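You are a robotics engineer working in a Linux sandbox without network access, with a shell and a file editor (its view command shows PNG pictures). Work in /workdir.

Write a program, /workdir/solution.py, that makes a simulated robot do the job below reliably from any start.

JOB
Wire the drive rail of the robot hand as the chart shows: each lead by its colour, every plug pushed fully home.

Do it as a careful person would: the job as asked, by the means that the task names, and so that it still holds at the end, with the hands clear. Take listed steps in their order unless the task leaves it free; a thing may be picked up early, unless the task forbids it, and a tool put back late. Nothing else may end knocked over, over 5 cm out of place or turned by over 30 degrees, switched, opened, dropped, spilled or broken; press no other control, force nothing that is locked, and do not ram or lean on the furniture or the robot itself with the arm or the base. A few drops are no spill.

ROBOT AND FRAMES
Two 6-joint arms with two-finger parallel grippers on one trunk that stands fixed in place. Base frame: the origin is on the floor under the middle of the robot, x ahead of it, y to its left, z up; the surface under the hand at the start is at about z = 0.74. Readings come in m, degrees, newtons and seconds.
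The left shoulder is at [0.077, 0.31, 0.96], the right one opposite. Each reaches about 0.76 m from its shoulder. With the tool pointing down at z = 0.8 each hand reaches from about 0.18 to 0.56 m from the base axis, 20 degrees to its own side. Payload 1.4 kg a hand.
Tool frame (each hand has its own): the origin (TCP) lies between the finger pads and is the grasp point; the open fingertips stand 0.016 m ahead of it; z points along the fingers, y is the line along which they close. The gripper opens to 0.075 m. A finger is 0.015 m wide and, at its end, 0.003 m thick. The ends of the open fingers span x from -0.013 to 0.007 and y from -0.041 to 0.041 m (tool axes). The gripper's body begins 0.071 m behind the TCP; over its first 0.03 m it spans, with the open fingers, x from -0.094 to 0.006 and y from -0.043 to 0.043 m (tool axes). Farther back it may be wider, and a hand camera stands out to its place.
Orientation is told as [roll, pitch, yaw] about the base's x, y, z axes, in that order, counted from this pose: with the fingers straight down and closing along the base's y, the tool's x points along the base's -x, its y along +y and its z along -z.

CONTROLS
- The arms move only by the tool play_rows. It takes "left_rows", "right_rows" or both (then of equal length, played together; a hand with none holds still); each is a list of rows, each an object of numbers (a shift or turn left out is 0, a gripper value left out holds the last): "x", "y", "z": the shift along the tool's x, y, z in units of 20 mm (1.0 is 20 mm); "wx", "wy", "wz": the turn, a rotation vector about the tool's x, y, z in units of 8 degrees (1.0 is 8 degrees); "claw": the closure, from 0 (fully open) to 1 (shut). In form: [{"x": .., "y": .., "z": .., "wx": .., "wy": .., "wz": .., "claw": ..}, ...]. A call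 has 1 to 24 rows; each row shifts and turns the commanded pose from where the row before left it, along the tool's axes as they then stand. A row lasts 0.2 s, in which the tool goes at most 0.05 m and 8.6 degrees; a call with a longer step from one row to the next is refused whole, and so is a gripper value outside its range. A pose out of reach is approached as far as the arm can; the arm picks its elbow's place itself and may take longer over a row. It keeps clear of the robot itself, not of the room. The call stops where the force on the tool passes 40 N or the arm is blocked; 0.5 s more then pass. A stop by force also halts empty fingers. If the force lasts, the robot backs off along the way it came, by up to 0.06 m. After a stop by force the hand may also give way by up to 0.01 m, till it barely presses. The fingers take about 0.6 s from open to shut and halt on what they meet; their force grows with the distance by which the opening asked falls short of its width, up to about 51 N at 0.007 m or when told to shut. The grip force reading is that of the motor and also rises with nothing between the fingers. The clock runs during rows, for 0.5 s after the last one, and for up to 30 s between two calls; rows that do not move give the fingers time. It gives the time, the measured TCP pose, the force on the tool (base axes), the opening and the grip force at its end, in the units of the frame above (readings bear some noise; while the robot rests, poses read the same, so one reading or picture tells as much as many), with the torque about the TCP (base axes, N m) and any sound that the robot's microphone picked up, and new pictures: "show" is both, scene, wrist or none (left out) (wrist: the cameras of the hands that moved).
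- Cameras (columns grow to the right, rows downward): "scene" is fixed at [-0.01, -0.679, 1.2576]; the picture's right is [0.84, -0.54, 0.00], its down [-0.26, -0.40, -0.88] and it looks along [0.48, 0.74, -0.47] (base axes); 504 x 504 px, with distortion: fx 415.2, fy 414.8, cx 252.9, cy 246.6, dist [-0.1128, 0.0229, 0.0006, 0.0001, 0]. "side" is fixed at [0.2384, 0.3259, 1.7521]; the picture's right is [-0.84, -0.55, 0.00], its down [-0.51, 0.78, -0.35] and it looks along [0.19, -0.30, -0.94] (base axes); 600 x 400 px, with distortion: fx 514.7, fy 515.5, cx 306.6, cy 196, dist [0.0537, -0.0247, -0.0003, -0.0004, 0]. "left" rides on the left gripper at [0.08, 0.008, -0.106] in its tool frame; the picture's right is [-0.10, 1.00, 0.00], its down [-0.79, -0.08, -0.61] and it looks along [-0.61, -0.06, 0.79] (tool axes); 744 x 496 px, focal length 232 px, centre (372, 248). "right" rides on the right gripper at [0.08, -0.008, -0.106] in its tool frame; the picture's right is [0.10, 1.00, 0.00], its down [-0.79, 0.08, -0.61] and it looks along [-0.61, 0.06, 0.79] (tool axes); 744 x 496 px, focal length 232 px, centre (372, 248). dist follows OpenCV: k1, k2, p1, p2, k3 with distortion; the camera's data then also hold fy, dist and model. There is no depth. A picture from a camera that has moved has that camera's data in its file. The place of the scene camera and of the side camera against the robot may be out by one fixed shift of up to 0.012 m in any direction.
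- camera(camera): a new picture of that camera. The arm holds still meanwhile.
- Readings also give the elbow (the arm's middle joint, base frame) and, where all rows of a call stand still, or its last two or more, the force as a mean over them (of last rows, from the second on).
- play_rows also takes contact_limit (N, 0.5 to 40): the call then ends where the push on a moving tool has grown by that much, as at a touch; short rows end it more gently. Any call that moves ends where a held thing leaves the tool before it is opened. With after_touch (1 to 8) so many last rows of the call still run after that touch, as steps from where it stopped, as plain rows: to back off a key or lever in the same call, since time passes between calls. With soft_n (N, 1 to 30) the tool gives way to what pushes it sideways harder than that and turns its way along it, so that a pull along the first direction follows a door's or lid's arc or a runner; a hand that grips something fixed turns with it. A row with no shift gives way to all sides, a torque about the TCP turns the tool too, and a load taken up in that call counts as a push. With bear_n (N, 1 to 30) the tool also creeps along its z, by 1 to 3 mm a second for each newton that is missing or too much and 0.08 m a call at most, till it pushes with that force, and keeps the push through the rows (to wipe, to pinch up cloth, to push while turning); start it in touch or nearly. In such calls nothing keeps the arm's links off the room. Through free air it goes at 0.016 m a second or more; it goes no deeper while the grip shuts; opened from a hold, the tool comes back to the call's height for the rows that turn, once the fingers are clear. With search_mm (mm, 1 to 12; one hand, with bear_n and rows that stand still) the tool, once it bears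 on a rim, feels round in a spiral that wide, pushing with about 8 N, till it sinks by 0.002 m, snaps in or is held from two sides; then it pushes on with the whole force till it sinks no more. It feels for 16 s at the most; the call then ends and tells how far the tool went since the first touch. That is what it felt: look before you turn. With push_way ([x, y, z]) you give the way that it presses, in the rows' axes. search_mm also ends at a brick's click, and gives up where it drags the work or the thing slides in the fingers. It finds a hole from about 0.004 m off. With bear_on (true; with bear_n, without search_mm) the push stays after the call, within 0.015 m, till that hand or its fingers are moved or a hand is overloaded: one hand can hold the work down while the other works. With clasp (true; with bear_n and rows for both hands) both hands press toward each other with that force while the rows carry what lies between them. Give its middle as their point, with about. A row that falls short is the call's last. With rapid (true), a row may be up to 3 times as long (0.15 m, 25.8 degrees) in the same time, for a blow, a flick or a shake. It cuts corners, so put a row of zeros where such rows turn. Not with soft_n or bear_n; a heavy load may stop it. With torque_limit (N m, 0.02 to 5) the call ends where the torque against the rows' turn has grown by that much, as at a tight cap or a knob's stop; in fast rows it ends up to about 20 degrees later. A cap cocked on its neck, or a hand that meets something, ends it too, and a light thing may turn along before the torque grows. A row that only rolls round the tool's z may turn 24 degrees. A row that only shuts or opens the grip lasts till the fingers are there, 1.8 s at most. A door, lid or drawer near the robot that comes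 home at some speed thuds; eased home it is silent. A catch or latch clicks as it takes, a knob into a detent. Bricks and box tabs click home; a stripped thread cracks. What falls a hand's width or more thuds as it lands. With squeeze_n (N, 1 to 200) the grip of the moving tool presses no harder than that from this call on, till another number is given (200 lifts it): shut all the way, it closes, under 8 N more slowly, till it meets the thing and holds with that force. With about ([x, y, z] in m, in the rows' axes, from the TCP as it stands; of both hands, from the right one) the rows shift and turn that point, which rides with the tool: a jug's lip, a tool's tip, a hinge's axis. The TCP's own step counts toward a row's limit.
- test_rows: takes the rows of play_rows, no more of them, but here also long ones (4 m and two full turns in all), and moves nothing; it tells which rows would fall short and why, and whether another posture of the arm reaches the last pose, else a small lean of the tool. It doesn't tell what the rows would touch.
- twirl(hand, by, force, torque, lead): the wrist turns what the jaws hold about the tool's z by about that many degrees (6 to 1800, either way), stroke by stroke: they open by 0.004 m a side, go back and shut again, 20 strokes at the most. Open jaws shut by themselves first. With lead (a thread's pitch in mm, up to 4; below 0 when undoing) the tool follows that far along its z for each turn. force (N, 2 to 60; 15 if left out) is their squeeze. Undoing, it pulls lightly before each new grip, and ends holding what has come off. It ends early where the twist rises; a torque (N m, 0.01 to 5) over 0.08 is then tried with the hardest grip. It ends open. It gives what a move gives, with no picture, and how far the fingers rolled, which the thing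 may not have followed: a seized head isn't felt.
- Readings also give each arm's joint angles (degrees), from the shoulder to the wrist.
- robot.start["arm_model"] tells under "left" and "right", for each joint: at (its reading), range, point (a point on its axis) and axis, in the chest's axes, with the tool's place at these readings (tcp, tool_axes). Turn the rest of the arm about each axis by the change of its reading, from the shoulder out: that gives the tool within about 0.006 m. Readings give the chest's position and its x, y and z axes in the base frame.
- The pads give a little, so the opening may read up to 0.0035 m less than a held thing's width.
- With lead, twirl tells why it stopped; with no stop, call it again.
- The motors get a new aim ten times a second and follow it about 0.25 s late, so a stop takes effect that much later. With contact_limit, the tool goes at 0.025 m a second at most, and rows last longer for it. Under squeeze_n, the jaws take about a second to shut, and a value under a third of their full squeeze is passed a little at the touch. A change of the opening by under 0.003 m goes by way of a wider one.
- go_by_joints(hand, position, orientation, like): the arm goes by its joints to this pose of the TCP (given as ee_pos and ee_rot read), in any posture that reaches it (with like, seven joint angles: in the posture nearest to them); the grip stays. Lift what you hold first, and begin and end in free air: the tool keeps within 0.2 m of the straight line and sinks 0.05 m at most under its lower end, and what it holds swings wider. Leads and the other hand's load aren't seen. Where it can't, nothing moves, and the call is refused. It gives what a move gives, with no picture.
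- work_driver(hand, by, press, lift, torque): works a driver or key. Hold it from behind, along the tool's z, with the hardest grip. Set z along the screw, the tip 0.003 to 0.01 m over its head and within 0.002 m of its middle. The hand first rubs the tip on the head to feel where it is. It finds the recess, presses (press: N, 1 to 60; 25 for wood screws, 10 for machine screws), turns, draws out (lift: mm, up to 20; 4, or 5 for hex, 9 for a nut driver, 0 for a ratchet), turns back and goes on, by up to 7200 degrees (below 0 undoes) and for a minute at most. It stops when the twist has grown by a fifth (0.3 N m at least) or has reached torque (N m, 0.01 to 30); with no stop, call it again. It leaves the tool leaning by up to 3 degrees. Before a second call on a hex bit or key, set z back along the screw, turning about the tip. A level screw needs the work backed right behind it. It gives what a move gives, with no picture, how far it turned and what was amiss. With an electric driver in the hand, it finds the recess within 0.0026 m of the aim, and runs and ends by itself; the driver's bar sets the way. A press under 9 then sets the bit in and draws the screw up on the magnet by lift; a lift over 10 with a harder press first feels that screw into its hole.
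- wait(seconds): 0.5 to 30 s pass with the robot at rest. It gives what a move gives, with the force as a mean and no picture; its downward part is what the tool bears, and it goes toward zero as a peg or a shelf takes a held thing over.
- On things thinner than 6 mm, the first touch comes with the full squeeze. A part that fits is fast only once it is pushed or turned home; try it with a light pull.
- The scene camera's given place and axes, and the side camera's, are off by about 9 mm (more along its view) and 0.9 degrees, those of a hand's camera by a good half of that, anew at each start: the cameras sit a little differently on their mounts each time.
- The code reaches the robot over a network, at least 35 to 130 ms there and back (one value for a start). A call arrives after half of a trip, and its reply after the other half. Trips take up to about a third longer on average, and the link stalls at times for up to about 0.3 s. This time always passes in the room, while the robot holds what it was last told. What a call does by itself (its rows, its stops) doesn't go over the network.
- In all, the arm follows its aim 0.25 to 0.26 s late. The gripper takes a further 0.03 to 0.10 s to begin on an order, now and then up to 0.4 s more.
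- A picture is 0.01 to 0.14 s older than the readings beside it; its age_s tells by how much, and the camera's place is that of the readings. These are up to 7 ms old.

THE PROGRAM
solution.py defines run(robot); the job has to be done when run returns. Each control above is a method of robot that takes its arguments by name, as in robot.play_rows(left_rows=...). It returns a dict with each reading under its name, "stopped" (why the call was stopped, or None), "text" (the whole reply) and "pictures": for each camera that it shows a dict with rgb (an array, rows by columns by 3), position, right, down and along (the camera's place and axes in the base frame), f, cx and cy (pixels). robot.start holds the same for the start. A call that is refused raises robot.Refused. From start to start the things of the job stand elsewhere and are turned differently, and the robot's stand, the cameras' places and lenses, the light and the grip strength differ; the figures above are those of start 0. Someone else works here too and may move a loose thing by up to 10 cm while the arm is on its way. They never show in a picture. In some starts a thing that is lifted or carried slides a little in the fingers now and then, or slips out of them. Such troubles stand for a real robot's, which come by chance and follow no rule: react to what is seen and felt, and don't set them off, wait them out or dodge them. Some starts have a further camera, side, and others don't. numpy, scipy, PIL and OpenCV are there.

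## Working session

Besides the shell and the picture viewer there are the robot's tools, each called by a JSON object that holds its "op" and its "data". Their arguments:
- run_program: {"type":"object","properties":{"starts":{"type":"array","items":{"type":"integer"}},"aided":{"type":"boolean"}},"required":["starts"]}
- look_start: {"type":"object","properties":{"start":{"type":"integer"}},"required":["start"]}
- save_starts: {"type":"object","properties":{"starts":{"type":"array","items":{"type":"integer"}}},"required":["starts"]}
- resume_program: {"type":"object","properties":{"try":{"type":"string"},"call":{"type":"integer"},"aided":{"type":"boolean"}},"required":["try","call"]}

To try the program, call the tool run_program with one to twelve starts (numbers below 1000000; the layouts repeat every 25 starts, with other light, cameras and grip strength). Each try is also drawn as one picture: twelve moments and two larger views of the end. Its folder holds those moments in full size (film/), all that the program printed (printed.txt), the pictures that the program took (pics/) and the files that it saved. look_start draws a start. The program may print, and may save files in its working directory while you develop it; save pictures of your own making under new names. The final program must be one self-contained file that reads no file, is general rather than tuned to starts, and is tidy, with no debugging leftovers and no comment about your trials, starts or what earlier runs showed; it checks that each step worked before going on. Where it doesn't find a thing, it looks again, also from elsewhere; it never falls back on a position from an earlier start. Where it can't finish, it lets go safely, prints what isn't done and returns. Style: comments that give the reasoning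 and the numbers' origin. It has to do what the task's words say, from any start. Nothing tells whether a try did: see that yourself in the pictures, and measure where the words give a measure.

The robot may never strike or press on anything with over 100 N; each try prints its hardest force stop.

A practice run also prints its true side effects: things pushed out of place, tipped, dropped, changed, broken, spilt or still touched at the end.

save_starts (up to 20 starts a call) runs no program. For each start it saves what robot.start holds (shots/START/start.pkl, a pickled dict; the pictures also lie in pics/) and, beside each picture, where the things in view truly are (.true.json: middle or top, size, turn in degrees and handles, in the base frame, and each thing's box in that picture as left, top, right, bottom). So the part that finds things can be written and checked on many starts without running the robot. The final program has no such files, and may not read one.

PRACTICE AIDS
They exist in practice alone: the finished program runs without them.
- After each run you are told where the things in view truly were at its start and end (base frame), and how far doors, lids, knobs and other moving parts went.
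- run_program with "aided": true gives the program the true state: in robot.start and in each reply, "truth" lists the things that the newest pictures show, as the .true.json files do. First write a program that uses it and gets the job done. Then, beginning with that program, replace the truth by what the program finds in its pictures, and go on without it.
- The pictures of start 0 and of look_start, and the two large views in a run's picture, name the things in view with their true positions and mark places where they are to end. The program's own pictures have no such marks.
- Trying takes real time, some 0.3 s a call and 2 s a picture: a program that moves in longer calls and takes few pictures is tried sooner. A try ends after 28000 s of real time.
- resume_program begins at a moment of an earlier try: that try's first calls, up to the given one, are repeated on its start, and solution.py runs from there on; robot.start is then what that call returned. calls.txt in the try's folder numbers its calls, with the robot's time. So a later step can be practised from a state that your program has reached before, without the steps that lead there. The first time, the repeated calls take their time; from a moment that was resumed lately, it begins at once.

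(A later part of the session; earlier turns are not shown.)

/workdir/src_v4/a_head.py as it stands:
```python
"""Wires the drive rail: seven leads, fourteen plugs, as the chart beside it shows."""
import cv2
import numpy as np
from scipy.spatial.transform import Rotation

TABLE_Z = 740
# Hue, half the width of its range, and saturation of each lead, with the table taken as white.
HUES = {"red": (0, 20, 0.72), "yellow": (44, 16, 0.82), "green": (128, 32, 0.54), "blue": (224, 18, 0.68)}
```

```bash
cd /workdir; grep -h -B16 -A3 NOSNAP runs/020_start34/log.txt | cut -c1-200 | grep -v carry; grep -h -m1 -B15 -A3 NOSNAP runs/020_start37/log.txt | cut -c1-200 | grep -v carry;  grep -B9 "F33" runs/020_start42/log.txt | cut -c1-200
```

```text
  try plug_in
  852 l d42 hover: [-144.7  -13.2    7.2] [-0.  -0.3 72.6] share 1.00 moved [-0.2  1.1 -0.3] w 22.9 n 8 
  857 l d43 shut: [-144.1  -13.     7.3] [-0.  -0.  72.4] share 0.84 heel 1.63 covered 0.00 ahead -1.33 high -0.16 w 12.5 n 8 
  863 l d44 standoff: [-24.4  -1.   37.6] [-0.2  0.9  0.1] before 0.87 share 0.93 px 0.44 off [ 2.3 -0.2 -1.1] da -1.10 SLID  clear 7.98 w 12.5 n 14 
    at [-0.9  0.4  1. ]
     F10 [ 6.5 -0.4  2.7] f [-9.7  1.1 -3.2]
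     F16 [9.4 0.9 4.1] f [-11.6   1.4  -6.9]
     F21 [11.6  2.1  5.5] f [-14.8  -1.2  -9.9]
     F26 [12.5  2.5  6.2] f [-11.5  -0.7 -10. ]
     F30 [13.7  3.   6.8] f [-13.4  -0.8 -10.1]
     F30 [13.9  2.9  6.9] f [-17.2  -0.1 -11.9]
     F33 [16.   2.7  8.6] f [-12.4   1.  -13.4]
     F0 [10.   1.4  5.6] f [-3.1  0.7 -2.3]
    NOSNAP
     F-6 [7.6 0.4 5.2] f [  7.1  -0.1 -10.7]
     F-12 [-17.7  -0.3  -5.6] f [ 0.2 -0.1  0.6]
    STOP left [-153.1  -36.7   19. ] stopped in row 1 (left hand): the force on the tool passed its limit at 40 N (the readings are from after the 
  325 l d12 hover: [ -70.8 -121.6    7.2] [ 0.1 -0.1 66.4] share 0.79 moved [ 0.2  0.3 -0. ] w 22.9 n 12 
  333 l d13 shut: [ -69.8 -121.9    7.9] [-0.1 -0.1 66.5] share 0.50 heel 1.85 covered 0.00 ahead 0.85 high -0.48 w 12.5 n 8 
  339 l d14 standoff: [-28.1 -74.9  38.6] [0.8 0.9 0.3] before 0.31 share 0.48 px 2.10 off [ 1.9 -0.5 -0.6] da -9.03 SLID  clear 5.88 w 12.5 n 20 
    at [-2.2 -0.9  1.2]
     F10 [ 5.5  0.2 -0.9] f [-9.8 -0.4 -4. ]
     F16 [11.6  0.1  0.2] f [-15.8   0.5  -4.9]
     F21 [14.   0.1  0.7] f [-20.2   1.1  -3.8]
     F26 [15.8  0.5  1.2] f [-23.5  -0.8  -3.2]
     F30 [17.1  0.4  1.4] f [-20.4   0.3  -0.4]
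     F30 [17.1  0.6  1.3] f [-21.7  -0.5  -0.6]
     F33 [17.7  0.5  2.3] f [-19.   -2.   -1.9]
     F0 [12.8 -1.6 -1.2] f [-3.7  0.4 -3.7]
    NOSNAP
     F-6 [10.1 -3.1 -1.7] f [ 7.7  0.1 -6.4]
     F-12 [ 8.  -3.4 -2.7] f [12.5  0.3 -7.6]
     F-18 [-53.2   1.5 -29.8] f [-5.5  1.1  1.3]
    carry [ 0.4 -0.9  1.9] w 14.8 
  848 r d42 standoff: [ -26.2 -675.    39.7] [-1.1  0.7 -0.3] before 0.73 share 0.82 px 0.47 off [-3.4 -0.   1.2] da -0.29 SLID  clear 8.05 w 14.8 n 17 
    at [-1.2  0.6  0.6]
     F10 [8.3 1.4 2.2] f [-3.6 -0.8 -3.1]
     F16 [12.8  2.3  3.3] f [-8.8  0.2 -5.2]
     F21 [15.7  3.   4.2] f [-17.4   0.3  -5.1]
     F26 [16.8  3.4  4.9] f [-17.7  -0.6  -7.4]
     F30 [18.   3.8  5.9] f [-15.4  -0.6  -9.5]
     F30 [18.2  3.8  5.9] f [-16.2  -0.3  -8.3]
     F33 [20.6  3.9  6.7]S f [-18.6   0.8 -12.7]
```

```bash
cd /workdir && ls && wc -l src/*.py dbg.py && cat build.sh && cat src/a_head.py
```

```text
a5.py
a6.py
a7.py
all5.pkl
ba0.pkl
ba1.pkl
build.sh
dbg.py
exp1.py
exp2.py
exp3.py
exp4.py
exp5.py
exp6.py
exp7.py
exp8.py
exp9.py
explib.py
lib.py
m1.py
m10.py
m11.py
m12.py
m13.py
m14.py
m15.py
m16.py
m17.py
m18.py
m19.py
m2.py
m20.py
m21.py
m22.py
m23.py
m24.py
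m25.py
m26.py
m27.py
m28.py
m29.py
m3.py
m30.py
m31.py
m32.py
m33.py
m34.py
m35.py
m36.py
m37.py
m38.py
m39.py
m4.py
m40.py
m41.py
m42.py
m43.py
m44.py
m45.py
m46.py
m47.py
m48.py
m49.py
m5.py
m50.py
m6.py
m7.py
m8.py
m9.py
maps.py
masks0.pkl
ms.py
ortho.npy
pics
plugs0.pkl
poses5.pkl
pr.sh
rl.py
runs
sheet.py
shots
sight_12_0.pkl
sight_12_4.pkl
sol_v2.py
sol_v3.py
sol_v4.py
sol_v5.py
sol_v6.py
solution.py
src
src_v4
src_v5
start0
state9.pkl
stiff.pkl
t67.py
tl.py
tr.sh
truth_stats.py
undef.py
up.py
v
   10 src/a_head.py
   73 src/b_geom.py
  192 src/c_rail.py
  187 src/d_plug.py
  119 src/e_cord.py
  347 src/f_hand.py
  800 src/g_job.py
   76 dbg.py
 1804 total
#!/bin/bash
# build.sh [extra files]: library parts -> lib.py; with extra files -> solution.py
cd /workdir; cat src/*.py > lib.py
if [ $# -gt 0 ]; then cat lib.py "$@" > solution.py; fi
"""Wires the drive rail: seven leads, fourteen plugs, as the chart beside it shows."""
from collections import Counter

import cv2
import numpy as np
from scipy.spatial.transform import Rotation

TABLE_Z = 740
# Hue, half the width of its range, and saturation of each lead, with the table taken as white.
HUES = {"red": (0, 20, 0.72), "yellow": (44, 16, 0.82), "green": (128, 32, 0.54), "blue": (224, 18, 0.68)}
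```

```bash
cd /workdir && sed -n 1,420p src/g_job.py
```

```text
# ---------------------------------------------------------------- the job

# The chart: each lead's colour and its two sockets, in mm along the rail from the supply's.
LEADS = [("red", 0, 216), ("yellow", 78, 254), ("blue", 151, 292),
         ("green", 330, 387), ("green", 427, 481), ("green", 521, 575), ("green", 615, 669)]
SOCKETS = {u: colour for colour, *sockets in LEADS for u in sockets}
PITCH = 35          # at this lean the fingers' sloping fronts clear the modules when a plug is home
HEEL = np.array([6, 0, 16])     # the fingers' lowest corner when they lean ahead
HEEL_ON_PLUG = np.array([-9, 0, -5.5])      # from the body's middle; it leaves 11 mm of pad on the body
HOVER = (0, 0, 45)  # from where the hand takes a last look before it comes down
GLIDE_Z = 4.5       # the heel's way along the table; if leaning fingers touch it, they dig in
TRAVEL_Z = 110      # the empty hand's way, over all cords
CARRY_Z = 66        # a carried plug's way, over seated plugs (48 mm) with room for the arm's sag
HOME = 1.3          # a gap is measured to 1 mm, and a plug that isn't latched stands out by 2.5 mm or more
TIME_LIMIT = 2400   # seconds; the job takes about 1000 if all goes well
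LINKED = 40         # a cord seen all the way costs under 0, one hidden for 100 mm about this much


class Stuck(Exception):
    """The work can't go on."""


def tool_on(place, pitch, height):
    """The tool with its heel height mm over a point of the table, heading along the x axis of place."""
    axes = tool_axes(pitch, yaw_of(place))
    return Pose(axes, np.r_[place.t[:2], height] - axes @ HEEL)


def heel_place(plug, turn):
    """Where the heel belongs on this plug; turn is 180 for fingers that face its cord."""
    return plug * Pose(rot((0, 0, turn)), (-BODY / 2, 0, 0)) * Pose(t=HEEL_ON_PLUG)


def grasp_pose(plug, pitch=PITCH, turn=0):
    heel = heel_place(plug, turn)
    return tool_on(heel, pitch, max(heel.t[2], 1.5))


def descent(tool, heights=(24, 14, 0)):
    """Stages of the way down. The last two begin just over a plug's top, where the hand can still be set right."""
    return [tool.moved((0, 0, height)) for height in heights]


def clearance(colour, held):
    """How far the fingers stay from the modules when the plug, held like this, is home; 7 mm if all is exact."""
    x, _, z = held.inv()(gripper_points(GRIP_READS[colour])).T
    return -x[z + SOCKET_Z < FACE_Z[1]].max()


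def lift_off(tool, plug):
    """The tool's way up with a plug. It goes backward too, so that the nose lifts no other cord."""
    back = -plug.R[:, 0] * [1, 1, 0]
    return [tool.moved(12 * back + (0, 0, 8)), tool.moved(20 * back + (0, 0, CARRY_Z - plug.t[2]))]


def route(plug, u, pitch=PITCH):
    """The poses that a hand must reach to take this plug to socket u and press it in."""
    grasp, home = grasp_pose(plug, pitch), grasp_pose(socket_pose(u), pitch)
    return [grasp.moved(HOVER), grasp, *lift_off(grasp, plug), home.moved((-40, 0, 25)), home.moved((10, 0, 0))]


def lane_poses(lane, pitch):
    """The tool's poses along a lane, beginning 15 mm behind the place where the fingers land."""
    return [tool_on(place, pitch, GLIDE_Z) for place in (lane[0] * Pose(t=(-15, 0, 0)), *lane)]


def tool_at(colour, held, u, tip):
    """The tool's pose that puts the held plug square before socket u, its tip so far from the socket's mouth."""
    return socket_pose(u).moved(np.subtract(tip, (NOSE[colour], 0, 0))) * held.inv()


def tip_at(hand, colour, held, u):
    """Where the readings put the held plug's tip, from the mouth of socket u."""
    return (hand.pose * held)((NOSE[colour], 0, 0)) - socket_pose(u).t


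def holds(hand, colour):
    return hand.width > min(GRIP_READS[colour], ON_SIDE_READS) - 1.5


def u_of(plug):
    return -middle_of(plug)[1]


def best_fit(fits):
    """Of several fits the first, unless another matches clearly better."""
    return max(fits, key=lambda fit: fit[1] + 0.15 * (fit is fits[0]))


def fit_gripped(view, colour, plug, tool, turn):
    """Fits a plug that lay at this pose before the jaws shut on it; they centre it and square it up.

    It lies flat, or with its nose down if the boot rests on another cord, or such a cord has shoved it ahead.
    """
    side = tool.R[:, 1] * (-1 if turn else 1)
    up = np.cross(plug.R[:, 0] * [1, 1, 0], side)
    up /= norm(up)
    flat = Pose(np.c_[np.cross(side, up), side, up], tool(tool.inv()(plug.t) * [1, 0, 1]))
    guesses = [Pose(rot((0, tilt, 0))) for tilt in (0, 6, 12)] + [Pose(t=(ahead, 0, 0)) for ahead in (4, 8, 12)]
    return best_fit([fit_plug([view], colour, flat * guess, (1, 0.05, 0.7, 0.1, 0.3, 0.1), (4, 2.5, 1.5, 1.5))
                     for guess in guesses])


def fit_seated(view, u):
    """Fits the plug in socket u. One that has come loose also leans the way its cord pulls."""
    home = socket_pose(u)
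    return best_fit([fit_plug([view], SOCKETS[u], home, [3] + [0.3] * 5)]
                    + [fit_plug([view], SOCKETS[u], home * Pose(rot((0, 0, yaw))) * Pose(t=(-6, 0, 0)),
                                (3, 1.5, 1.5, 0.3, 3, 5)) for yaw in (-12, 0, 12)])


class Wiring:
    def __init__(self, hands):
        self.hands = hands
        self.out = list(hands)      # the hands that aren't parked
        self.seated = set()         # the sockets that hold their plug
        self.proud = set()          # those of them whose plug stood out at the last check
        self.mislaid = False        # whether a plug left the fingers at a socket, and may be stuck in it
        self.loose = {}             # for each colour the plugs on the table at the last survey, from the left
        self.came_from = {}         # for each socket where its plug lay
        self.tried = Counter()      # how often each way of taking the present plug has been tried
        self.last_roll = 1
        self.blind = 0              # how many pictures in a row didn't show the rail where it should be
        self.trim = np.zeros(3)     # by how much the hand trails its aim on the way into a socket

    def wired(self, lead):
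        return set(lead[1:]) <= self.seated

    # ------------------------------------------------------------ getting about

    def travel(self, hand, goal, opening=None):
        """Takes the empty hand to goal, over the cords. Gives whether it got there."""
        if hand not in self.out:
            self.out.append(hand)
        hand.rest = np.zeros(6)     # that held for the last posture only
        for _ in range(3):
            if hand.pose.t[2] > CARRY_Z:
                hand.renew_aim()
            path = [p.moved((0, 0, TRAVEL_Z - p.t[2])) for p in (hand.pose, goal) if p.t[2] < TRAVEL_Z - 15]
            if goal.t[2] >= TRAVEL_Z - 15:
                there = hand.move(*path, goal, step=35, opening=opening, settle=4)
            else:
                there = hand.move(*path, step=35, opening=opening) and hand.move(goal, settle=2)
            if there and norm(hand.pose.t - goal.t) < 15:       # friction and weight leave up to 12 mm
                return True
            say("    travel off", hand.pose.t - goal.t, hand.aim.t - hand.read.t)  #D
            if norm(hand.lag) > 15:
                hand.lose_aim()
        return False

    def park(self, but=None):
        for hand in [hand for hand in self.out if hand is not but]:
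            self.travel(hand, hand.base * Pose(tool_axes(20), (320, 430 if hand.side == "left" else -430, 900)))
            self.out.remove(hand)

    def hand_for(self, *goals):
        """The hand on the side of these poses, or the other if only that one reaches them all; else None.

        The hand that isn't needed is parked.
        """
        side = np.mean([self.hands[0].base.inv()(goal.t)[1] for goal in goals])
        side += sum(50 if hand.side == "left" else -50 for hand in self.out)
        for hand in self.hands if side > 0 else self.hands[::-1]:
            if all(hand.reaches(goal) for goal in goals):
                self.park(but=hand)
                if hand.clears_robot(goals):
                    return hand
        return None

    def fits(self, tool, opening):
        """Whether the hand there is clear of the modules, the stop button on top of them, and seated plugs."""
        x, y, z = tool(gripper_points(opening)).T
        hit = (x > -3) & (y < 45) & (y > -740) & (z < np.where(abs(y + 78) < 30, 116, 86))
        half = np.select([x > -BODY - 3, x > -BODY - BOOT - 12], [11, 6])      # body, and boot with its stiff cord
        for u in self.seated:
            hit |= (abs(y + u) < half) & (abs(z - SOCKET_Z) < half)
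        return not hit.any()

    # ------------------------------------------------------------ looking

    def look_from(self, u, cameras):
        """A picture from the first of these camera places (x, z, the tool's lean) that a hand reaches.

        Where none is reached, or the rail's print doesn't place the picture, places beside them are tried.
        """
        tries = sorted((abs(aside) / 50 + back / 25 + k / 2, aside, back, *camera) for k, camera in enumerate(cameras)
                       for aside in range(-400, 401, 50) for back in (0, 30, 60))
        for _, aside, back, x, z, pitch in tries:
            axes = tool_axes(pitch)
            goal = Pose(axes, [x - back, -u - aside, z] - axes @ self.hands[0].mount.t)
            hand = self.fits(goal, OPENING) and self.hand_for(goal)
            if hand:
                self.travel(hand, goal, OPENING)
                view = hand.look()
                self.blind = 0 if view.agree >= PLACED else self.blind + 1
                if self.blind: say("    blind", goal.t, pitch)  #D
                if self.blind >= 12:
                    raise Stuck("the rail doesn't show where it should")
                if hand.reply["time_s"] > TIME_LIMIT:
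                    raise Stuck("too many tries have failed")
                if self.blind % 4 == 0:     # every fourth blind picture has to do, placed by the joints
                    return view
        raise Stuck("no hand reaches a place to look from")

    def look_down(self, x, u, height, pitches):
        """A picture from above with the loose plugs in it; x is in the middle of what the fingers don't hide."""
        # That part runs from 9 degrees behind the tool's z to the fingertips, 31 degrees ahead of it.
        view = self.look_from(u, [(x - height * np.tan(np.radians([pitch - 9, pitch + 31])).mean(), height, pitch)
                                  for pitch in pitches])
        taken = [view.project(middle_of(socket_pose(u))) for u in self.seated]
        view.plugs = {colour: [p for p in find_plugs(view, colour)
                               if all(norm(view.project(middle_of(p)) - uv) > 8 for uv in taken)] for colour in HUES}
        return view

    def overview(self, u, x=-145):
        """From 290 mm up the picture takes in the table from the rail to its edge."""
        return self.look_down(x, u, 290, (12, 20))

    def close_view(self, plug, aside):
        x, y, _ = plug((-BODY - BOOT, 0, 0))
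        return self.look_down(min(x, -60), aside - y, 230, (5, 15, 25))

    def survey(self, shift=(0, 0)):
        """Notes all loose plugs, each from the picture that shows it most nearly from above."""
        calibrate(self.hands)
        places = np.array([40, 330, 620]) + shift[1]
        found = []
        for u in places if self.hands[0] in self.out else places[::-1]:
            view = self.overview(u, shift[0] - 145)
            note_map(view, "survey")  #D
            found += [(abs(plug.t[1] - view.pose.t[1]), colour, plug, view)
                      for colour, plugs in view.plugs.items() for plug in plugs]
        self.loose = {colour: [] for colour in HUES}
        for aside, colour, plug, view in sorted(found, key=lambda f: f[0]):
            if (aside < 230 or not 0 < u_of(plug) < 660) and not nearest(self.loose[colour], plug, 14):
                plug.view = view
                self.loose[colour] = sorted(self.loose[colour] + [plug], key=u_of)

    def find_partner(self, colour, u, v, first=0):
        """The other end of the lead in socket u, which belongs in socket v; None if there is no such plug."""
        claims = []

        def support(plug):
            return sum(lead if nearest([other], plug, 12) else -lead for other, lead in claims)

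        places = [(-135, 0), (-160, 70), (-160, -70), (-90, 0), (-210, 0), (-145, 200), (-145, -200)]
        for x, shift in places[first:] + places[:first]:
            view = self.overview((u + v) / 2 + shift, x)
            plugs = view.plugs[colour] + [socket_pose(v)] * (v in self.seated)
            if colour != "green" or not plugs:
                note_map(view, "partner")  #D
                if plugs:
                    return plugs[0]
                continue
            # All bus leads look alike, so the cord is followed. Where cords touch, one picture may not settle
            # it; each then counts by its lead over the next best plug.
            costs = link_costs(view, socket_pose(u), plugs)
            note_map(view, "partner", costs)  #D
            best, second = np.sort(np.r_[costs, LINKED + 10])[:2]
            if costs.min() < 2 * LINKED:
                claims.append((plugs[costs.argmin()], second - best if costs.min() < LINKED else 1))
                if support(claims[-1][0]) > 18:
                    break
        if claims and max(support(p) for p, _ in claims) <= 18: say("  unsure", [round(float(support(p))) for p, _ in claims])  #D
        return max((plug for plug, _ in claims), key=support, default=None)

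    # ------------------------------------------------------------ gripping and carrying

    def fetch(self, hand, plug, pitch, lane):
        """Runs the open fingers along the cord onto the plug, grips it and draws it back to where they landed.

        They shove other cords ahead of them. Gives the plug's new pose, or None if they didn't get to it.
        """
        behind, landing, halfway = lane_poses(lane, pitch)
        before = tool_on(plug * Pose(t=(-BODY - 12, 0, 0)), pitch, GLIDE_Z)    # the tips are 3 mm short of the body
        if not (hand.move(landing.moved(HOVER), step=12)
                and hand.steer(*descent(landing), halfway, before, *descent(grasp_pose(plug, pitch), (3, 0)))):
            return None
        hand.grip(0)
        held = hand.pose.inv() * plug
        if hand.width > 8:      # the way back is higher, so that the heel clears a cord that lies across it
            hand.steer(*(p.moved((0, 0, 2.5)) for p in (before, halfway, behind)), behind.moved((0, 0, -2.5)))
        return hand.pose * held

    def pick(self, hand, colour, plug, pitch=PITCH, turn=0, lane=(), anyhow=False):
        """Grips the plug. Gives its pose in the tool's frame, or None with the fingers open again.

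        anyhow: the plug is only to be moved, so the grip needn't be fit for a socket.
        """
        opening = WIDTH[colour] + 9
        if not self.travel(hand, grasp_pose(plug, pitch, turn).moved(HOVER), opening):
            return None
        view = hand.look()
        seen, share = fit_plug([view], colour, plug, (2.5, 3, 1, 2, 1, 3))
        note(hand, view, "hover", colour, seen, share=share, moved=seen.t - plug.t)  #D
        if share < 0.35:
            return None
        if lane:
            there = seen = self.fetch(hand, seen, pitch, lane)
        else:
            there = hand.steer(*descent(grasp_pose(seen, pitch, turn)))
        for again in (True, False):
            if not there:
                break
            hand.grip(0)
            view = hand.look()
            seen, share = fit_gripped(view, colour, seen, hand.pose, turn)
            covered = covered_share(view, colour, seen)
            ahead, _, high = heel_place(seen, turn).inv()(hand.pose(HEEL))
            note(hand, view, "shut", colour, seen, share=share, heel=hand.pose(HEEL)[2], covered=covered, ahead=ahead, high=high)  #D
            on_side = colour == "green" and abs(hand.width - ON_SIDE_READS) < 0.8
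            fair = on_side or (abs(hand.width - GRIP_READS[colour]) < 1 and covered < 0.08)
            if fair and anyhow:
                return hand.pose.inv() * seen
            if on_side:
                self.tip_over(hand, seen)
                return None
            if not fair or share < 0.25:
                break
            if -4.5 < ahead < 3 and high < 3:       # else the fingers would meet the module, or hold too little
                return hand.pose.inv() * seen
            hand.grip(opening)
            there = again and hand.steer(*descent(grasp_pose(seen, pitch, turn), (6, 0)))
        self.let_go(hand, opening)
        return None

    def tip_over(self, hand, plug):
        """Rolls a held bus plug that lay on its side past its tipping angle of 42 degrees and lets it settle."""
        held = hand.pose.inv() * plug
        self.last_roll = -self.last_roll        # if the cord's twist undid the last try, the other way helps it
        for roll in self.last_roll * np.array([65, 55, -65, -55]):
            tool = plug * Pose(rot((roll, 0, 0))) * held.inv()
            tool = tool.moved((0, 0, 3 - tool(gripper_points(22))[:, 2].min()))
            path = [hand.pose.moved((0, 0, 20)), tool.moved((0, 0, 12)), tool]
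            away = tool.moved(-25 * tool.R[:, 2])
            if self.fits(tool, 22) and all(hand.reaches(pose) for pose in path + [away]):
                say("  tip", roll, (tool * held).t)  #D
                if hand.move(*path[:2], step=10) and hand.steer(*path[1:]):
                    hand.grip(22)
                    hand.move(away, step=8)
                break
        self.let_go(hand, 22)

    def carry(self, hand, colour, *legs):
        """Follows each leg of poses; False if the plug left the fingers or its cord holds the hand back."""
        for leg in legs:
            there = hand.move(*leg, step=16) and norm(hand.pose.t - leg[-1].t) < 18
            say("    carry", hand.pose.t - leg[-1].t, f"w {hand.width:.1f}", extra_text(hand))  #D
            mishap(hand, leg is legs[0])  #D
            if not (there and holds(hand, colour)):
                return False
        return True

    def let_go(self, hand, opening):
        """Opens and backs away. The command keeps its sideways lead, so the fingers don't brush what they held."""
        hand.grip(opening)
        here, back = hand.pose.moved(hand.lag * [1, 1, 0]), hand.pose.R[:, 2] * [-1, -1, 0]
        hand.move(here.moved(10 * back + (0, 0, 25)), here.moved(35 * back + (0, 0, 55)), step=15)

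    def lay_down(self, hand, colour, tool):
        """Takes the plug, if the hand still has it, over the cords and down to where the tool has this pose."""
        if holds(hand, colour):
            here = hand.pose
            high = max(here.t[2], tool.t[2] + CARRY_Z - AXIS_Z)
            if hand.move(*(p.moved((0, 0, high - p.t[2])) for p in (here, tool)), step=16):
                hand.steer(*descent(tool, (14, 0.5)))
        self.let_go(hand, WIDTH[colour] + 8)

    # ------------------------------------------------------------ at the socket

    def held_now(self, hand, colour, held):
        """The plug's pose in the tool after a new look, as it may have slid between the fingers.

        From behind, a fit is good to only 5 degrees and 4 mm along the plug, so it counts only if the old
        pose clearly fails to match. Else it is a hint: also gives how much higher the tip seems to be.
        """
        view = hand.look()
        plug = seen = hand.pose * held
        before = fit_plug([view], colour, plug, [0.3] * 6, (1.5,))[1]
        for reaches in ((8, 5, 3, 2, 1.5), (3, 2, 1.5), (3, 2, 1.5)):
            seen, share = fit_plug([view], colour, seen, (2, 0.3, 3, 0.3, 4, 0.3), reaches)
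        points = outline(view, colour, plug)[0]
        shift = norm(view.project(seen(points)) - view.project(plug(points))).mean()
        tilt = norm(turn_of(seen.R @ plug.R.T))
        slid = share > max(0.72, before + 0.25) and (shift > 2.5 or tilt > 6)
        note(hand, view, "standoff", colour, plug, before=before, share=share, px=shift, off=plug.inv()(middle_of(seen)) + [13, 0, 0], da=ang(plug.inv() * seen)[1], SLID="slid!" if slid else "", clear=clearance(colour, hand.pose.inv() * seen if slid else held))  #D
        if slid:
            return hand.pose.inv() * seen, 0
        rise = (plug.inv() * seen)((NOSE[colour], 0, 0))[2]
        return held, np.clip(rise - np.clip(rise, -0.5, 2.5), -6, 6)    # a well-held plug's tip reads in this range

    def press(self, hand, colour, held, u, *steps):
        """Steps: where the plug's tip is to be against socket u, and the push there. Gives how deep it reads."""
        aims = [hand.aim_for(tool_at(colour, held, u, tip), (socket_pose(u)(tip), (force, 0, 0)))
                .moved(self.trim @ hand.base.R) for tip, force in steps]
        hand.play(hand.rows(aims, 4 if max(abs(force) for _, force in steps) <= 10 else 8) + [{}])
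        say(f"     F{steps[-1][1]} {tip_at(hand, colour, held, u)}{'S' * ('snap' in hand.reply['text'])}{'P' * ('pop' in hand.reply['text'])} f {hand.force}")  #D
        return tip_at(hand, colour, held, u)[0]

    def push_home(self, hand, colour, held, u):
        """Presses harder step by step, to one step beyond the latch's snap. Gives whether the nose is in."""
        for force in (16, 21, 26, 30, 30, 33):      # the robot stops itself at 40 N
            depth, y, z = tip_at(hand, colour, held, u)
            last = "snap" in hand.heard or (u in self.seated and force > 26)
            depth = self.press(hand, colour, held, u, ((min(depth + 2, NOSE[colour] + 1), y, z), force))
            inside = depth > 7.5        # caught on the socket's rim it reads up to 6.3 mm, as the arm gives
            if last or not inside:
                break
        self.press(hand, colour, held, u, (tip_at(hand, colour, held, u) - self.trim, 0))
        say("    in" if "snap" in hand.heard else "    again" if u in self.seated else "    NOSNAP" if force > 16 else "    jam")  #D
        return inside

    def pull_out(self, hand, colour, held, u):
        """Draws the held plug straight out of socket u, no harder than needed."""
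        self.trim = np.zeros(3)
        for force in (6, 12, 18, 24, 30):
            depth, y, z = tip_at(hand, colour, held, u)
            if self.press(hand, colour, held, u, ((depth - 4, y, z), -force)) < -4:     # it reads ahead of the plug
                break
```

```bash
cd /workdir && sed -n 420,800p src/g_job.py
```

```text
                break
        hand.move(tool_at(colour, held, u, (-13, 0, 0)), step=8)

    def insert(self, hand, colour, held, u):
        """Finds socket u with the plug that waits before it, and pushes it home. Gives whether it latched.

        A socket takes a nose from about 1 mm off, hence the steps of the search.
        """
        for missed, (y, z) in enumerate(((0, 0), (0, 0), (0, -1.3), (0, 1.3), (1.3, 0), (-1.3, 0), (0, -2.6), (0, 2.6))):
            if not holds(hand, colour):
                break
            held, rise = self.held_now(hand, colour, held)
            if missed:
                z -= rise
            if clearance(colour, held) < 1.5 or not hand.reaches(tool_at(colour, held, u, (NOSE[colour] + 10, 0, 0))):
                break
            # The joints' friction makes the hand trail by a steady amount as long as it keeps going ahead.
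            self.trim = np.zeros(3)
            for x in (-9, -5, -2):
                hand.move(tool_at(colour, held, u, self.trim + (x, y, z)), step=4)
                self.trim += 0.75 * ((x, y, z) - tip_at(hand, colour, held, u))
            say("    at", tip_at(hand, colour, held, u))  #D
            hand.heard.discard("snap")
            depth = self.press(hand, colour, held, u, ((2.5, y, z), 0), ((3.5, y, z), 5), ((5, y, z), 10))
            inside = depth > 4.3 and self.push_home(hand, colour, held, u)      # against the front it reads 3
            if "snap" in hand.heard:
                return True
            if inside:      # in, but not latched: the grip is at fault, not the aim
                self.pull_out(hand, colour, held, u)
                break
            say("    miss")  #D
            hand.move(tool_at(colour, held, u, (-13, 0, 0)), step=6)
        return False

    def grip_seated(self, u, plug, *onward):
        """Grips the plug at this pose in socket u. Gives the hand and the plug's pose in the tool."""
        grasp, opening = grasp_pose(plug).moved((-1, 0, 0)), WIDTH[SOCKETS[u]] + 12
        hand = self.hand_for(grasp.moved(HOVER), grasp.moved((10, 0, 0)), *onward)
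        if hand and self.travel(hand, grasp.moved(HOVER), opening):
            hand.look()
            if hand.steer(*descent(grasp)):
                hand.grip(0)
                view = hand.look()
                note(hand, view, "seated", SOCKETS[u], plug, off=hand.pose.t - grasp.t)  #D
                if abs(hand.width - GRIP_READS[SOCKETS[u]]) < 1:
                    self.trim = np.zeros(3)
                    hand.heard.discard("snap")
                    return hand, hand.pose.inv() * plug
            self.let_go(hand, opening)
        return None, None

    def unplug(self, u):
        """Takes the plug out of socket u and lays it where it came from."""
        place = grasp_pose(self.came_from[u])
        hand, held = self.grip_seated(u, socket_pose(u), place)
        if hand:
            self.seated.discard(u)
            self.pull_out(hand, SOCKETS[u], held, u)
            hand.heard.discard("pop")
            self.lay_down(hand, SOCKETS[u], place)

    # ------------------------------------------------------------ the ways of taking a plug
    # Each gives whether it could be tried.

    def plug_in(self, around, u, lane=()):
        """Grips the plug from above or along a lane and takes it to socket u. If that fails, it is laid down."""
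        colour, plug, opening = around.colour, around.plug, WIDTH[around.colour] + 9
        for pitch in (PITCH, 42):       # at 42 degrees the fingers' fronts are upright, which gains 6 mm
            poses = lane_poses(lane, pitch) if lane else []
            hand = (all(self.fits(pose, opening) for pose in [grasp_pose(plug, pitch)] + poses[1:])
                    and self.hand_for(*route(plug, u, pitch), *poses, *(pose.moved(HOVER) for pose in poses[:2])))
            if hand:
                break
        else:
            return False
        held = self.pick(hand, colour, plug, pitch, lane=lane)
        if held:
            # The plug comes down close to the front, inside of all cords.
            start = hand.pose
            self.came_from[u] = start * held
            over, before = (tool_at(colour, held, u, (-13, 0, z)) for z in (CARRY_Z - SOCKET_Z, 0))
            if self.carry(hand, colour, lift_off(start, start * held), [over.moved((-12, 0, 0))], [over, before]):
                if self.insert(hand, colour, held, u):
                    self.seated.add(u)
                    self.let_go(hand, WIDTH[colour] + 10)
                    return True
                self.mislaid = not holds(hand, colour)
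            self.lay_down(hand, colour, start)
        return True

    def along_cord(self, around, u):
        """For a plug under or between other cords."""
        lane = around.lane()
        return bool(lane) and self.plug_in(around, u, lane)

    def turn_round(self, around, u):
        """Moves a plug that no hand reaches at the lean for the sockets, with more upright fingers."""
        colour, plug = around.colour, around.plug
        yaw = np.clip(np.clip(yaw_of(plug), -20, 20), yaw_of(plug) - 100, yaw_of(plug) + 100)
        # The cord is stiff, so the plug stays best where it would swing to round a point of the cord.
        swung = Pose(rot((0, 0, yaw)), plug((-70, 0, 0)))((70 - BODY / 2, 0, 0))
        places = [lying(x, swung[1] + y, yaw) for x in range(-200, -49, 10) for y in range(-90, 91, 10)]
        places.sort(key=lambda p: (60 * around.at_grip(p, 6, 0.05) + norm(middle_of(p) - swung) / 50
                                   + abs(u_of(p) - u) / 200))

        def usable(place):      # it must stay so if the cord pulls the plug 25 mm back toward the trunk
            return self.fits(grasp_pose(place), 25) and self.hand_for(*route(place.moved((-25, 0, 0)), u))

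        for pitch, turn in ((25, 0), (12, 0), (0, 0), (0, 180)):
            grasp = grasp_pose(plug, pitch, turn)
            way = [grasp.moved(HOVER), grasp, *lift_off(grasp, plug)]
            if not (self.fits(grasp, WIDTH[colour] + 9) and self.hand_for(*way)):
                continue
            for place in places[:150]:
                goal = grasp_pose(place, pitch, turn)
                hand = ((abs(yaw) > 20 or usable(place)) and self.fits(goal, 25)
                        and self.hand_for(*way, goal.moved((0, 0, 60)), goal))
                if hand:
                    say(f"  turn {pitch} {turn} to {middle_of(place)} {yaw:.0f}")  #D
                    held = self.pick(hand, colour, plug, pitch, turn, anyhow=True)
                    if held:
                        self.carry(hand, colour, lift_off(hand.pose, hand.pose * held))
                        self.lay_down(hand, colour, goal)
                    return True
        return False

    def drags(self, around, place, u):
        """Shifts of a pinch at this place of the cord, the best first. Each further try is longer and aslant."""
        plug, tries, drags = around.plug, self.tried[self.draw_out], []
        # The plug trails after the pinch, so a way straight back leaves it pointing at the rail.
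        for aslant in range(-90, 91, 15):
            heading = yaw_of(plug) + aslant
            for length in (35, 50, 65, 80, 100):
                way = rot((0, 0, heading)) @ [-length, 0, 0]
                end = lying(*(middle_of(plug) + way)[:2], heading - aslant / 2)
                swept = around.crowding(Pose(rot((0, 0, heading)), place.t), -length - 8, 0, 8)
                if -215 < middle_of(end)[0] < -55:
                    drags.append((60 * around.at_grip(end, 6, 0.05) + 30 * swept + abs(length - 35 - 25 * tries) / 70
                                  + abs(heading) / 60 + abs(aslant - (0, 40, -40)[tries % 3]) / 70
                                  + abs(u_of(end) - u) / 300, *way))
        return [way for _, *way in sorted(drags)[:15]]

    def draw_out(self, around, u):
        """Pinches the plug's own cord and draws the plug back from under or between the other leads."""
        opening, pinches = 18, []
        for k in range(4, 30, 2):
            place = around.on_cord(k, around.cord[k - 3])
            crowding = around.crowding(place, -8, 12, opening / 2 + 3, 1)
            # Upright fingers can hold the cord either way round, but then need more room before them.
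            for pitch, turn, extra in ((20, 0, 0), (35, 0, 0.3), (0, 0, 1), (0, 180, 1)):
                if pitch or k > 6:
                    pinches.append((60 * crowding + k / 10 + extra, place, pitch, turn))
        for _, place, pitch, turn in sorted(pinches, key=lambda p: p[0]):
            pinch = tool_on(place.moved(turn=(0, 0, turn)), pitch, -1.5)     # the tips must be on the table
            if not (self.fits(pinch, opening) and self.hand_for(pinch.moved(HOVER), pinch)):
                continue
            for way in self.drags(around, place, u):
                goal = pinch.moved(way)
                hand = self.fits(goal, opening) and self.hand_for(pinch.moved(HOVER), pinch, goal)
                if hand and self.travel(hand, pinch.moved(HOVER), opening):
                    hand.look()
                    if hand.steer(*descent(pinch, (24, 12, 0))):
                        hand.grip(0)
                        note(hand, hand.look(), "pinch", around.colour, around.plug, way=np.array(way), heel=hand.pose(HEEL), pitch=tang(pinch))  #D
                        if hand.width > 1:
                            hand.steer(pinch.moved((0, 0, 6)), goal.moved((0, 0, 6)))
                    self.let_go(hand, opening)
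                    return True
        return False

    def seat(self, colour, plug, u):
        """Gets this plug into socket u, or else makes it easier to take."""
        view = self.close_view(plug, (0, 50, -50)[self.tried["lost"] % 3])
        plug = nearest(view.plugs[colour], plug, 14 if colour == "green" else 150)
        if plug is None:
            note_map(view, "gone")  #D
            self.tried["lost"] += 1
            return
        around = Surroundings(view, colour, plug)
        note_map(view, f"{colour} {u} crowd {around.at_grip():.3f} -", around=around)  #D
        # Each try moves a way back by one place in this order, so that all get their turn.
        if around.at_grip() < CROWDED:
            ways = {self.plug_in: 0, self.along_cord: 1.4, self.turn_round: 1.6, self.draw_out: 3.2}
        else:
            ways = {self.along_cord: 0, self.draw_out: 1.4, self.plug_in: 3.2, self.turn_round: 3.6}
        for way in sorted(ways, key=lambda way: ways[way] + self.tried[way]):
            say("  try", way.__name__)  #D
            if way(around, u):
                say("  way", way.__name__)  #D
                self.tried[way] += 1
                return
        say("  noway")  #D
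        self.tried["lost"] += 4

    # ------------------------------------------------------------ the leads

    def plugs_for(self, lead):
        """The loose plugs meant for a lead that isn't begun. Bus leads are taken from the row's ends."""
        plugs = self.loose[lead[0]]
        pairs = [other for other in LEADS if other[0] == "green" and not self.wired(other)]
        if lead[0] != "green":
            return sorted(plugs, key=lambda plug: -plug.sureness)[:2]
        return plugs[:2] if lead is pairs[0] else plugs[:-3:-1] if lead is pairs[-1] else []

    def next_lead(self, todo):
        """The lead whose plugs lie free and whose cord, once wired, will hang over the fewest loose plugs.

        Nor should it leave a bus lead to be wired between two finished ones.
        """
        def cost(lead):
            colour, left, right = lead
            if {left, right} & self.seated:
                return -1
            own, inset = self.plugs_for(lead), 0.2 * (right - left)
            sweep = np.float32([(0, left - 15), (0, right + 15), (-110, right + 20 - inset), (-170, right - 2 * inset),
                                (-170, left + 2 * inset), (-110, left - 20 + inset)])
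            inside = [cv2.pointPolygonTest(sweep, (middle_of(p)[0], u_of(p)), True)
                      for plugs in self.loose.values() for p in plugs if p not in own]
            crowded = sum(Surroundings(p.view, colour, p).at_grip() > CROWDED for p in own)
            taken = self.seated | {left}
            between = any(other[0] == "green" and min(taken) < other[1] < max(taken) and other[1] not in taken
                          for other in LEADS)
            return np.clip(0.5 + np.array(inside) / 30, 0, 1).sum() + 0.8 * (crowded + between) + 5 * (2 - len(own))

        say("  plan", *[f"{lead[1]}:{cost(lead):.1f}" for lead in todo])  #D
        return min(todo, key=cost)

    def first_move(self, lead):
        """The plug to begin with and its socket. Left goes to left, so that the cord isn't twisted."""
        colour, left, right = lead
        plugs = self.plugs_for(lead)
        if not plugs:
            return None, left
        if colour == "green":
            view = plugs[0].view
            others = [p for p in view.plugs[colour] if p is not plugs[0]]
            if others and (costs := link_costs(view, plugs[0], others)).min() < LINKED:
                plugs = [plugs[0], others[costs.argmin()]]
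            if others: say("  pair", np.sort(costs)[:3])  #D
        rightward = -sum(plug.R[:, 1] for plug in plugs) - [0, 0.5, 0]      # as the lead lies, which may be crosswise
        a, b = (end(plugs, key=lambda plug: plug.t @ rightward) for end in (min, max))

        def cost(plug, u, other, side):
            # The shorter way drags the other plug less, but it shouldn't lead across that plug. The stiff cord
            # then swings the other plug outward, which shouldn't end under a finished lead.
            apart = side * (u_of(other) - u)
            swung = u + side * np.clip(apart + 15, 70, 120 if colour == "green" else 230)
            under = any(self.wired(done) and done[1] - 30 < swung < done[2] + 30 for done in LEADS)
            awkward = not any(all(hand.reaches(pose) for pose in route(plug, u)) for hand in self.hands)
            return abs(u_of(plug) - u) + 500 * (apart < 25) + 150 * under + 100 * awkward

        moves = sorted([(a, left, b, 1), (b, right, a, -1)], key=lambda move: cost(*move))
        return moves[sum(self.tried.values()) // 5 % 2][:2]     # after five tries the other end has its turn

    def wire(self, lead):
        """Seats both ends of a lead, or gives up after twelve tries in a row without a plug seated."""
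        colour, left, right = lead
        self.tried.clear()
        swaps, plug = 0, None
        for _ in range(40):
            tries = sum(self.tried.values())
            if self.wired(lead) or tries >= 12:
                break
            if {left, right} & self.seated:
                done, u = (left, right) if left in self.seated else (right, left)
                plug = plug or self.find_partner(colour, done, u, self.tried["lost"] % 3)
            else:
                if tries:
                    self.survey(((0, 0), (40, 80), (-40, -80))[self.tried["lost"] % 3])
                plug, u = self.first_move(lead)
            if plug:
                self.seat(colour, plug, u)
            else:
                self.tried["lost"] += 4
            if u in self.seated:
                self.tried.clear()
            plug = None
            if colour == "green" and self.wired(lead) and swaps < 3:
                # With both ends raised the cord shows better: it has to lead from the one socket to the other.
                other = self.find_partner(colour, done, u)
                if other and not nearest([other], socket_pose(u), 1):
                    say("  PAIR WRONG")  #D
                    self.unplug(u)
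                    swaps, plug = swaps + 1, other
            if self.mislaid or any("pop" in hand.heard for hand in self.hands):     # a caught cord draws its plug
                say("  POP")  #D
                self.check_seats()
                plug = None

    def seated_plugs(self):
        """The poses of the plugs in the sockets, seen from above, where their back ends show against the table."""
        def look(u):
            view = self.look_from(u, [(x, 220, pitch) for x in (-80, -110) for pitch in (15, 22)])
            view.plugs = {}; note_map(view, "end")  #D
            return view

        views, plugs = [look(u) for u in (40, 200, 380, 590)], {}
        for u in SOCKETS:
            plug, share = max((fit_seated(view, u) for view in views if abs(view.pose.t[1] + u) < 160),
                              key=lambda fit: fit[1], default=(None, 0))
            if u in self.seated and share > 0.45 and plug.t[0] > -HOME:
                plugs[u] = plug
            elif u in self.seated or share > 0.45:
                # In doubt, two looks 100 mm apart have to agree; they don't on a plug that lies on the table.
                (a, share_a), (b, share_b) = (fit_seated(look(u + aside), u) for aside in (-50, 50))
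                say(f"  doubt {u} {share:.2f}", plug and plug.t, a.t, f"{share_a:.2f}", b.t, f"{share_b:.2f}")  #D
                if min(share_a, share_b) > 0.2 and norm(a.t - b.t) < 5:
                    plugs[u] = a if share_a > share_b else b
            if u in plugs: plugs[u].share = share  #D
        say("  seats", *[f"{u}: {-plug.t[0]:.1f}/{plug.share:.2f}" for u, plug in sorted(plugs.items())])  #D
        return plugs

    def check_seats(self):
        """Notes which sockets do hold a plug, and pushes home once more what stands out, in two rounds at most."""
        for again in (True, True, False):
            self.mislaid = False
            for hand in self.hands:
                hand.heard.clear()
            plugs = self.seated_plugs()
            self.seated, self.proud = set(plugs), {u for u, plug in plugs.items() if plug.t[0] < -HOME}
            if not (again and self.proud):
                break
            for u in self.proud:
                hand, held = self.grip_seated(u, plugs[u])
                if hand:
                    self.push_home(hand, SOCKETS[u], held, u)
                    self.let_go(hand, WIDTH[SOCKETS[u]] + 10)

    def wire_all(self):
        """Wires all leads, coming back twice to what failed."""
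        for _ in range(3):
            failed = []
            for _ in range(2 * len(LEADS)):
                todo = [lead for lead in LEADS if not self.wired(lead) and lead not in failed]
                if any(lead[0] == "green" and self.seated.intersection(lead[1:]) for lead in failed):
                    todo = [lead for lead in todo if lead[0] != "green"]    # they might take its free end
                if not todo:
                    break
                self.survey()
                lead = self.next_lead(todo)
                say("==", lead)  #D
                self.wire(lead)
                if not self.wired(lead):
                    failed.append(lead)
            self.check_seats()
            if self.seated == set(SOCKETS) and not self.proud:
                break

    def finish(self):
        """Lets go of whatever a hand still has, parks both hands and tells what isn't done."""
        for hand in self.out:
            if hand.width < WIDTH["green"] + 2:
                x, y, _ = hand.pose.t
                if x < -BODY - 20:      # not at a socket
                    self.lay_down(hand, "red", grasp_pose(lying(-100, y, 0)))
                else:
                    self.let_go(hand, WIDTH["green"] + 10)
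        self.park()
        names = {middle + offset: f"{name} {label}" for name, middle, *_, sockets in MODULES
                 for label, offset, _ in sockets}
        for u, colour in SOCKETS.items():
            if u not in self.seated:
                print(f"Not done: the {colour} plug isn't in {names[u]}.")
            elif u in self.proud:
                print(f"Not done: the {colour} plug isn't fully home in {names[u]}.")


def run(robot):
    hands = find_bearings(robot)
    if hands is None:
        print("Not done: the rail wasn't found, so no lead is wired.")
        return
    wiring = Wiring(hands)
    try:
        wiring.wire_all()
    except (Stuck, robot.Refused) as trouble:
        print(f"Stopped early: {trouble}")
    except Exception:  #D
        import traceback; say(traceback.format_exc()); print("CRASH", traceback.format_exc()[-250:])  #D
    wiring.finish()
    dump(wiring)  #D
```

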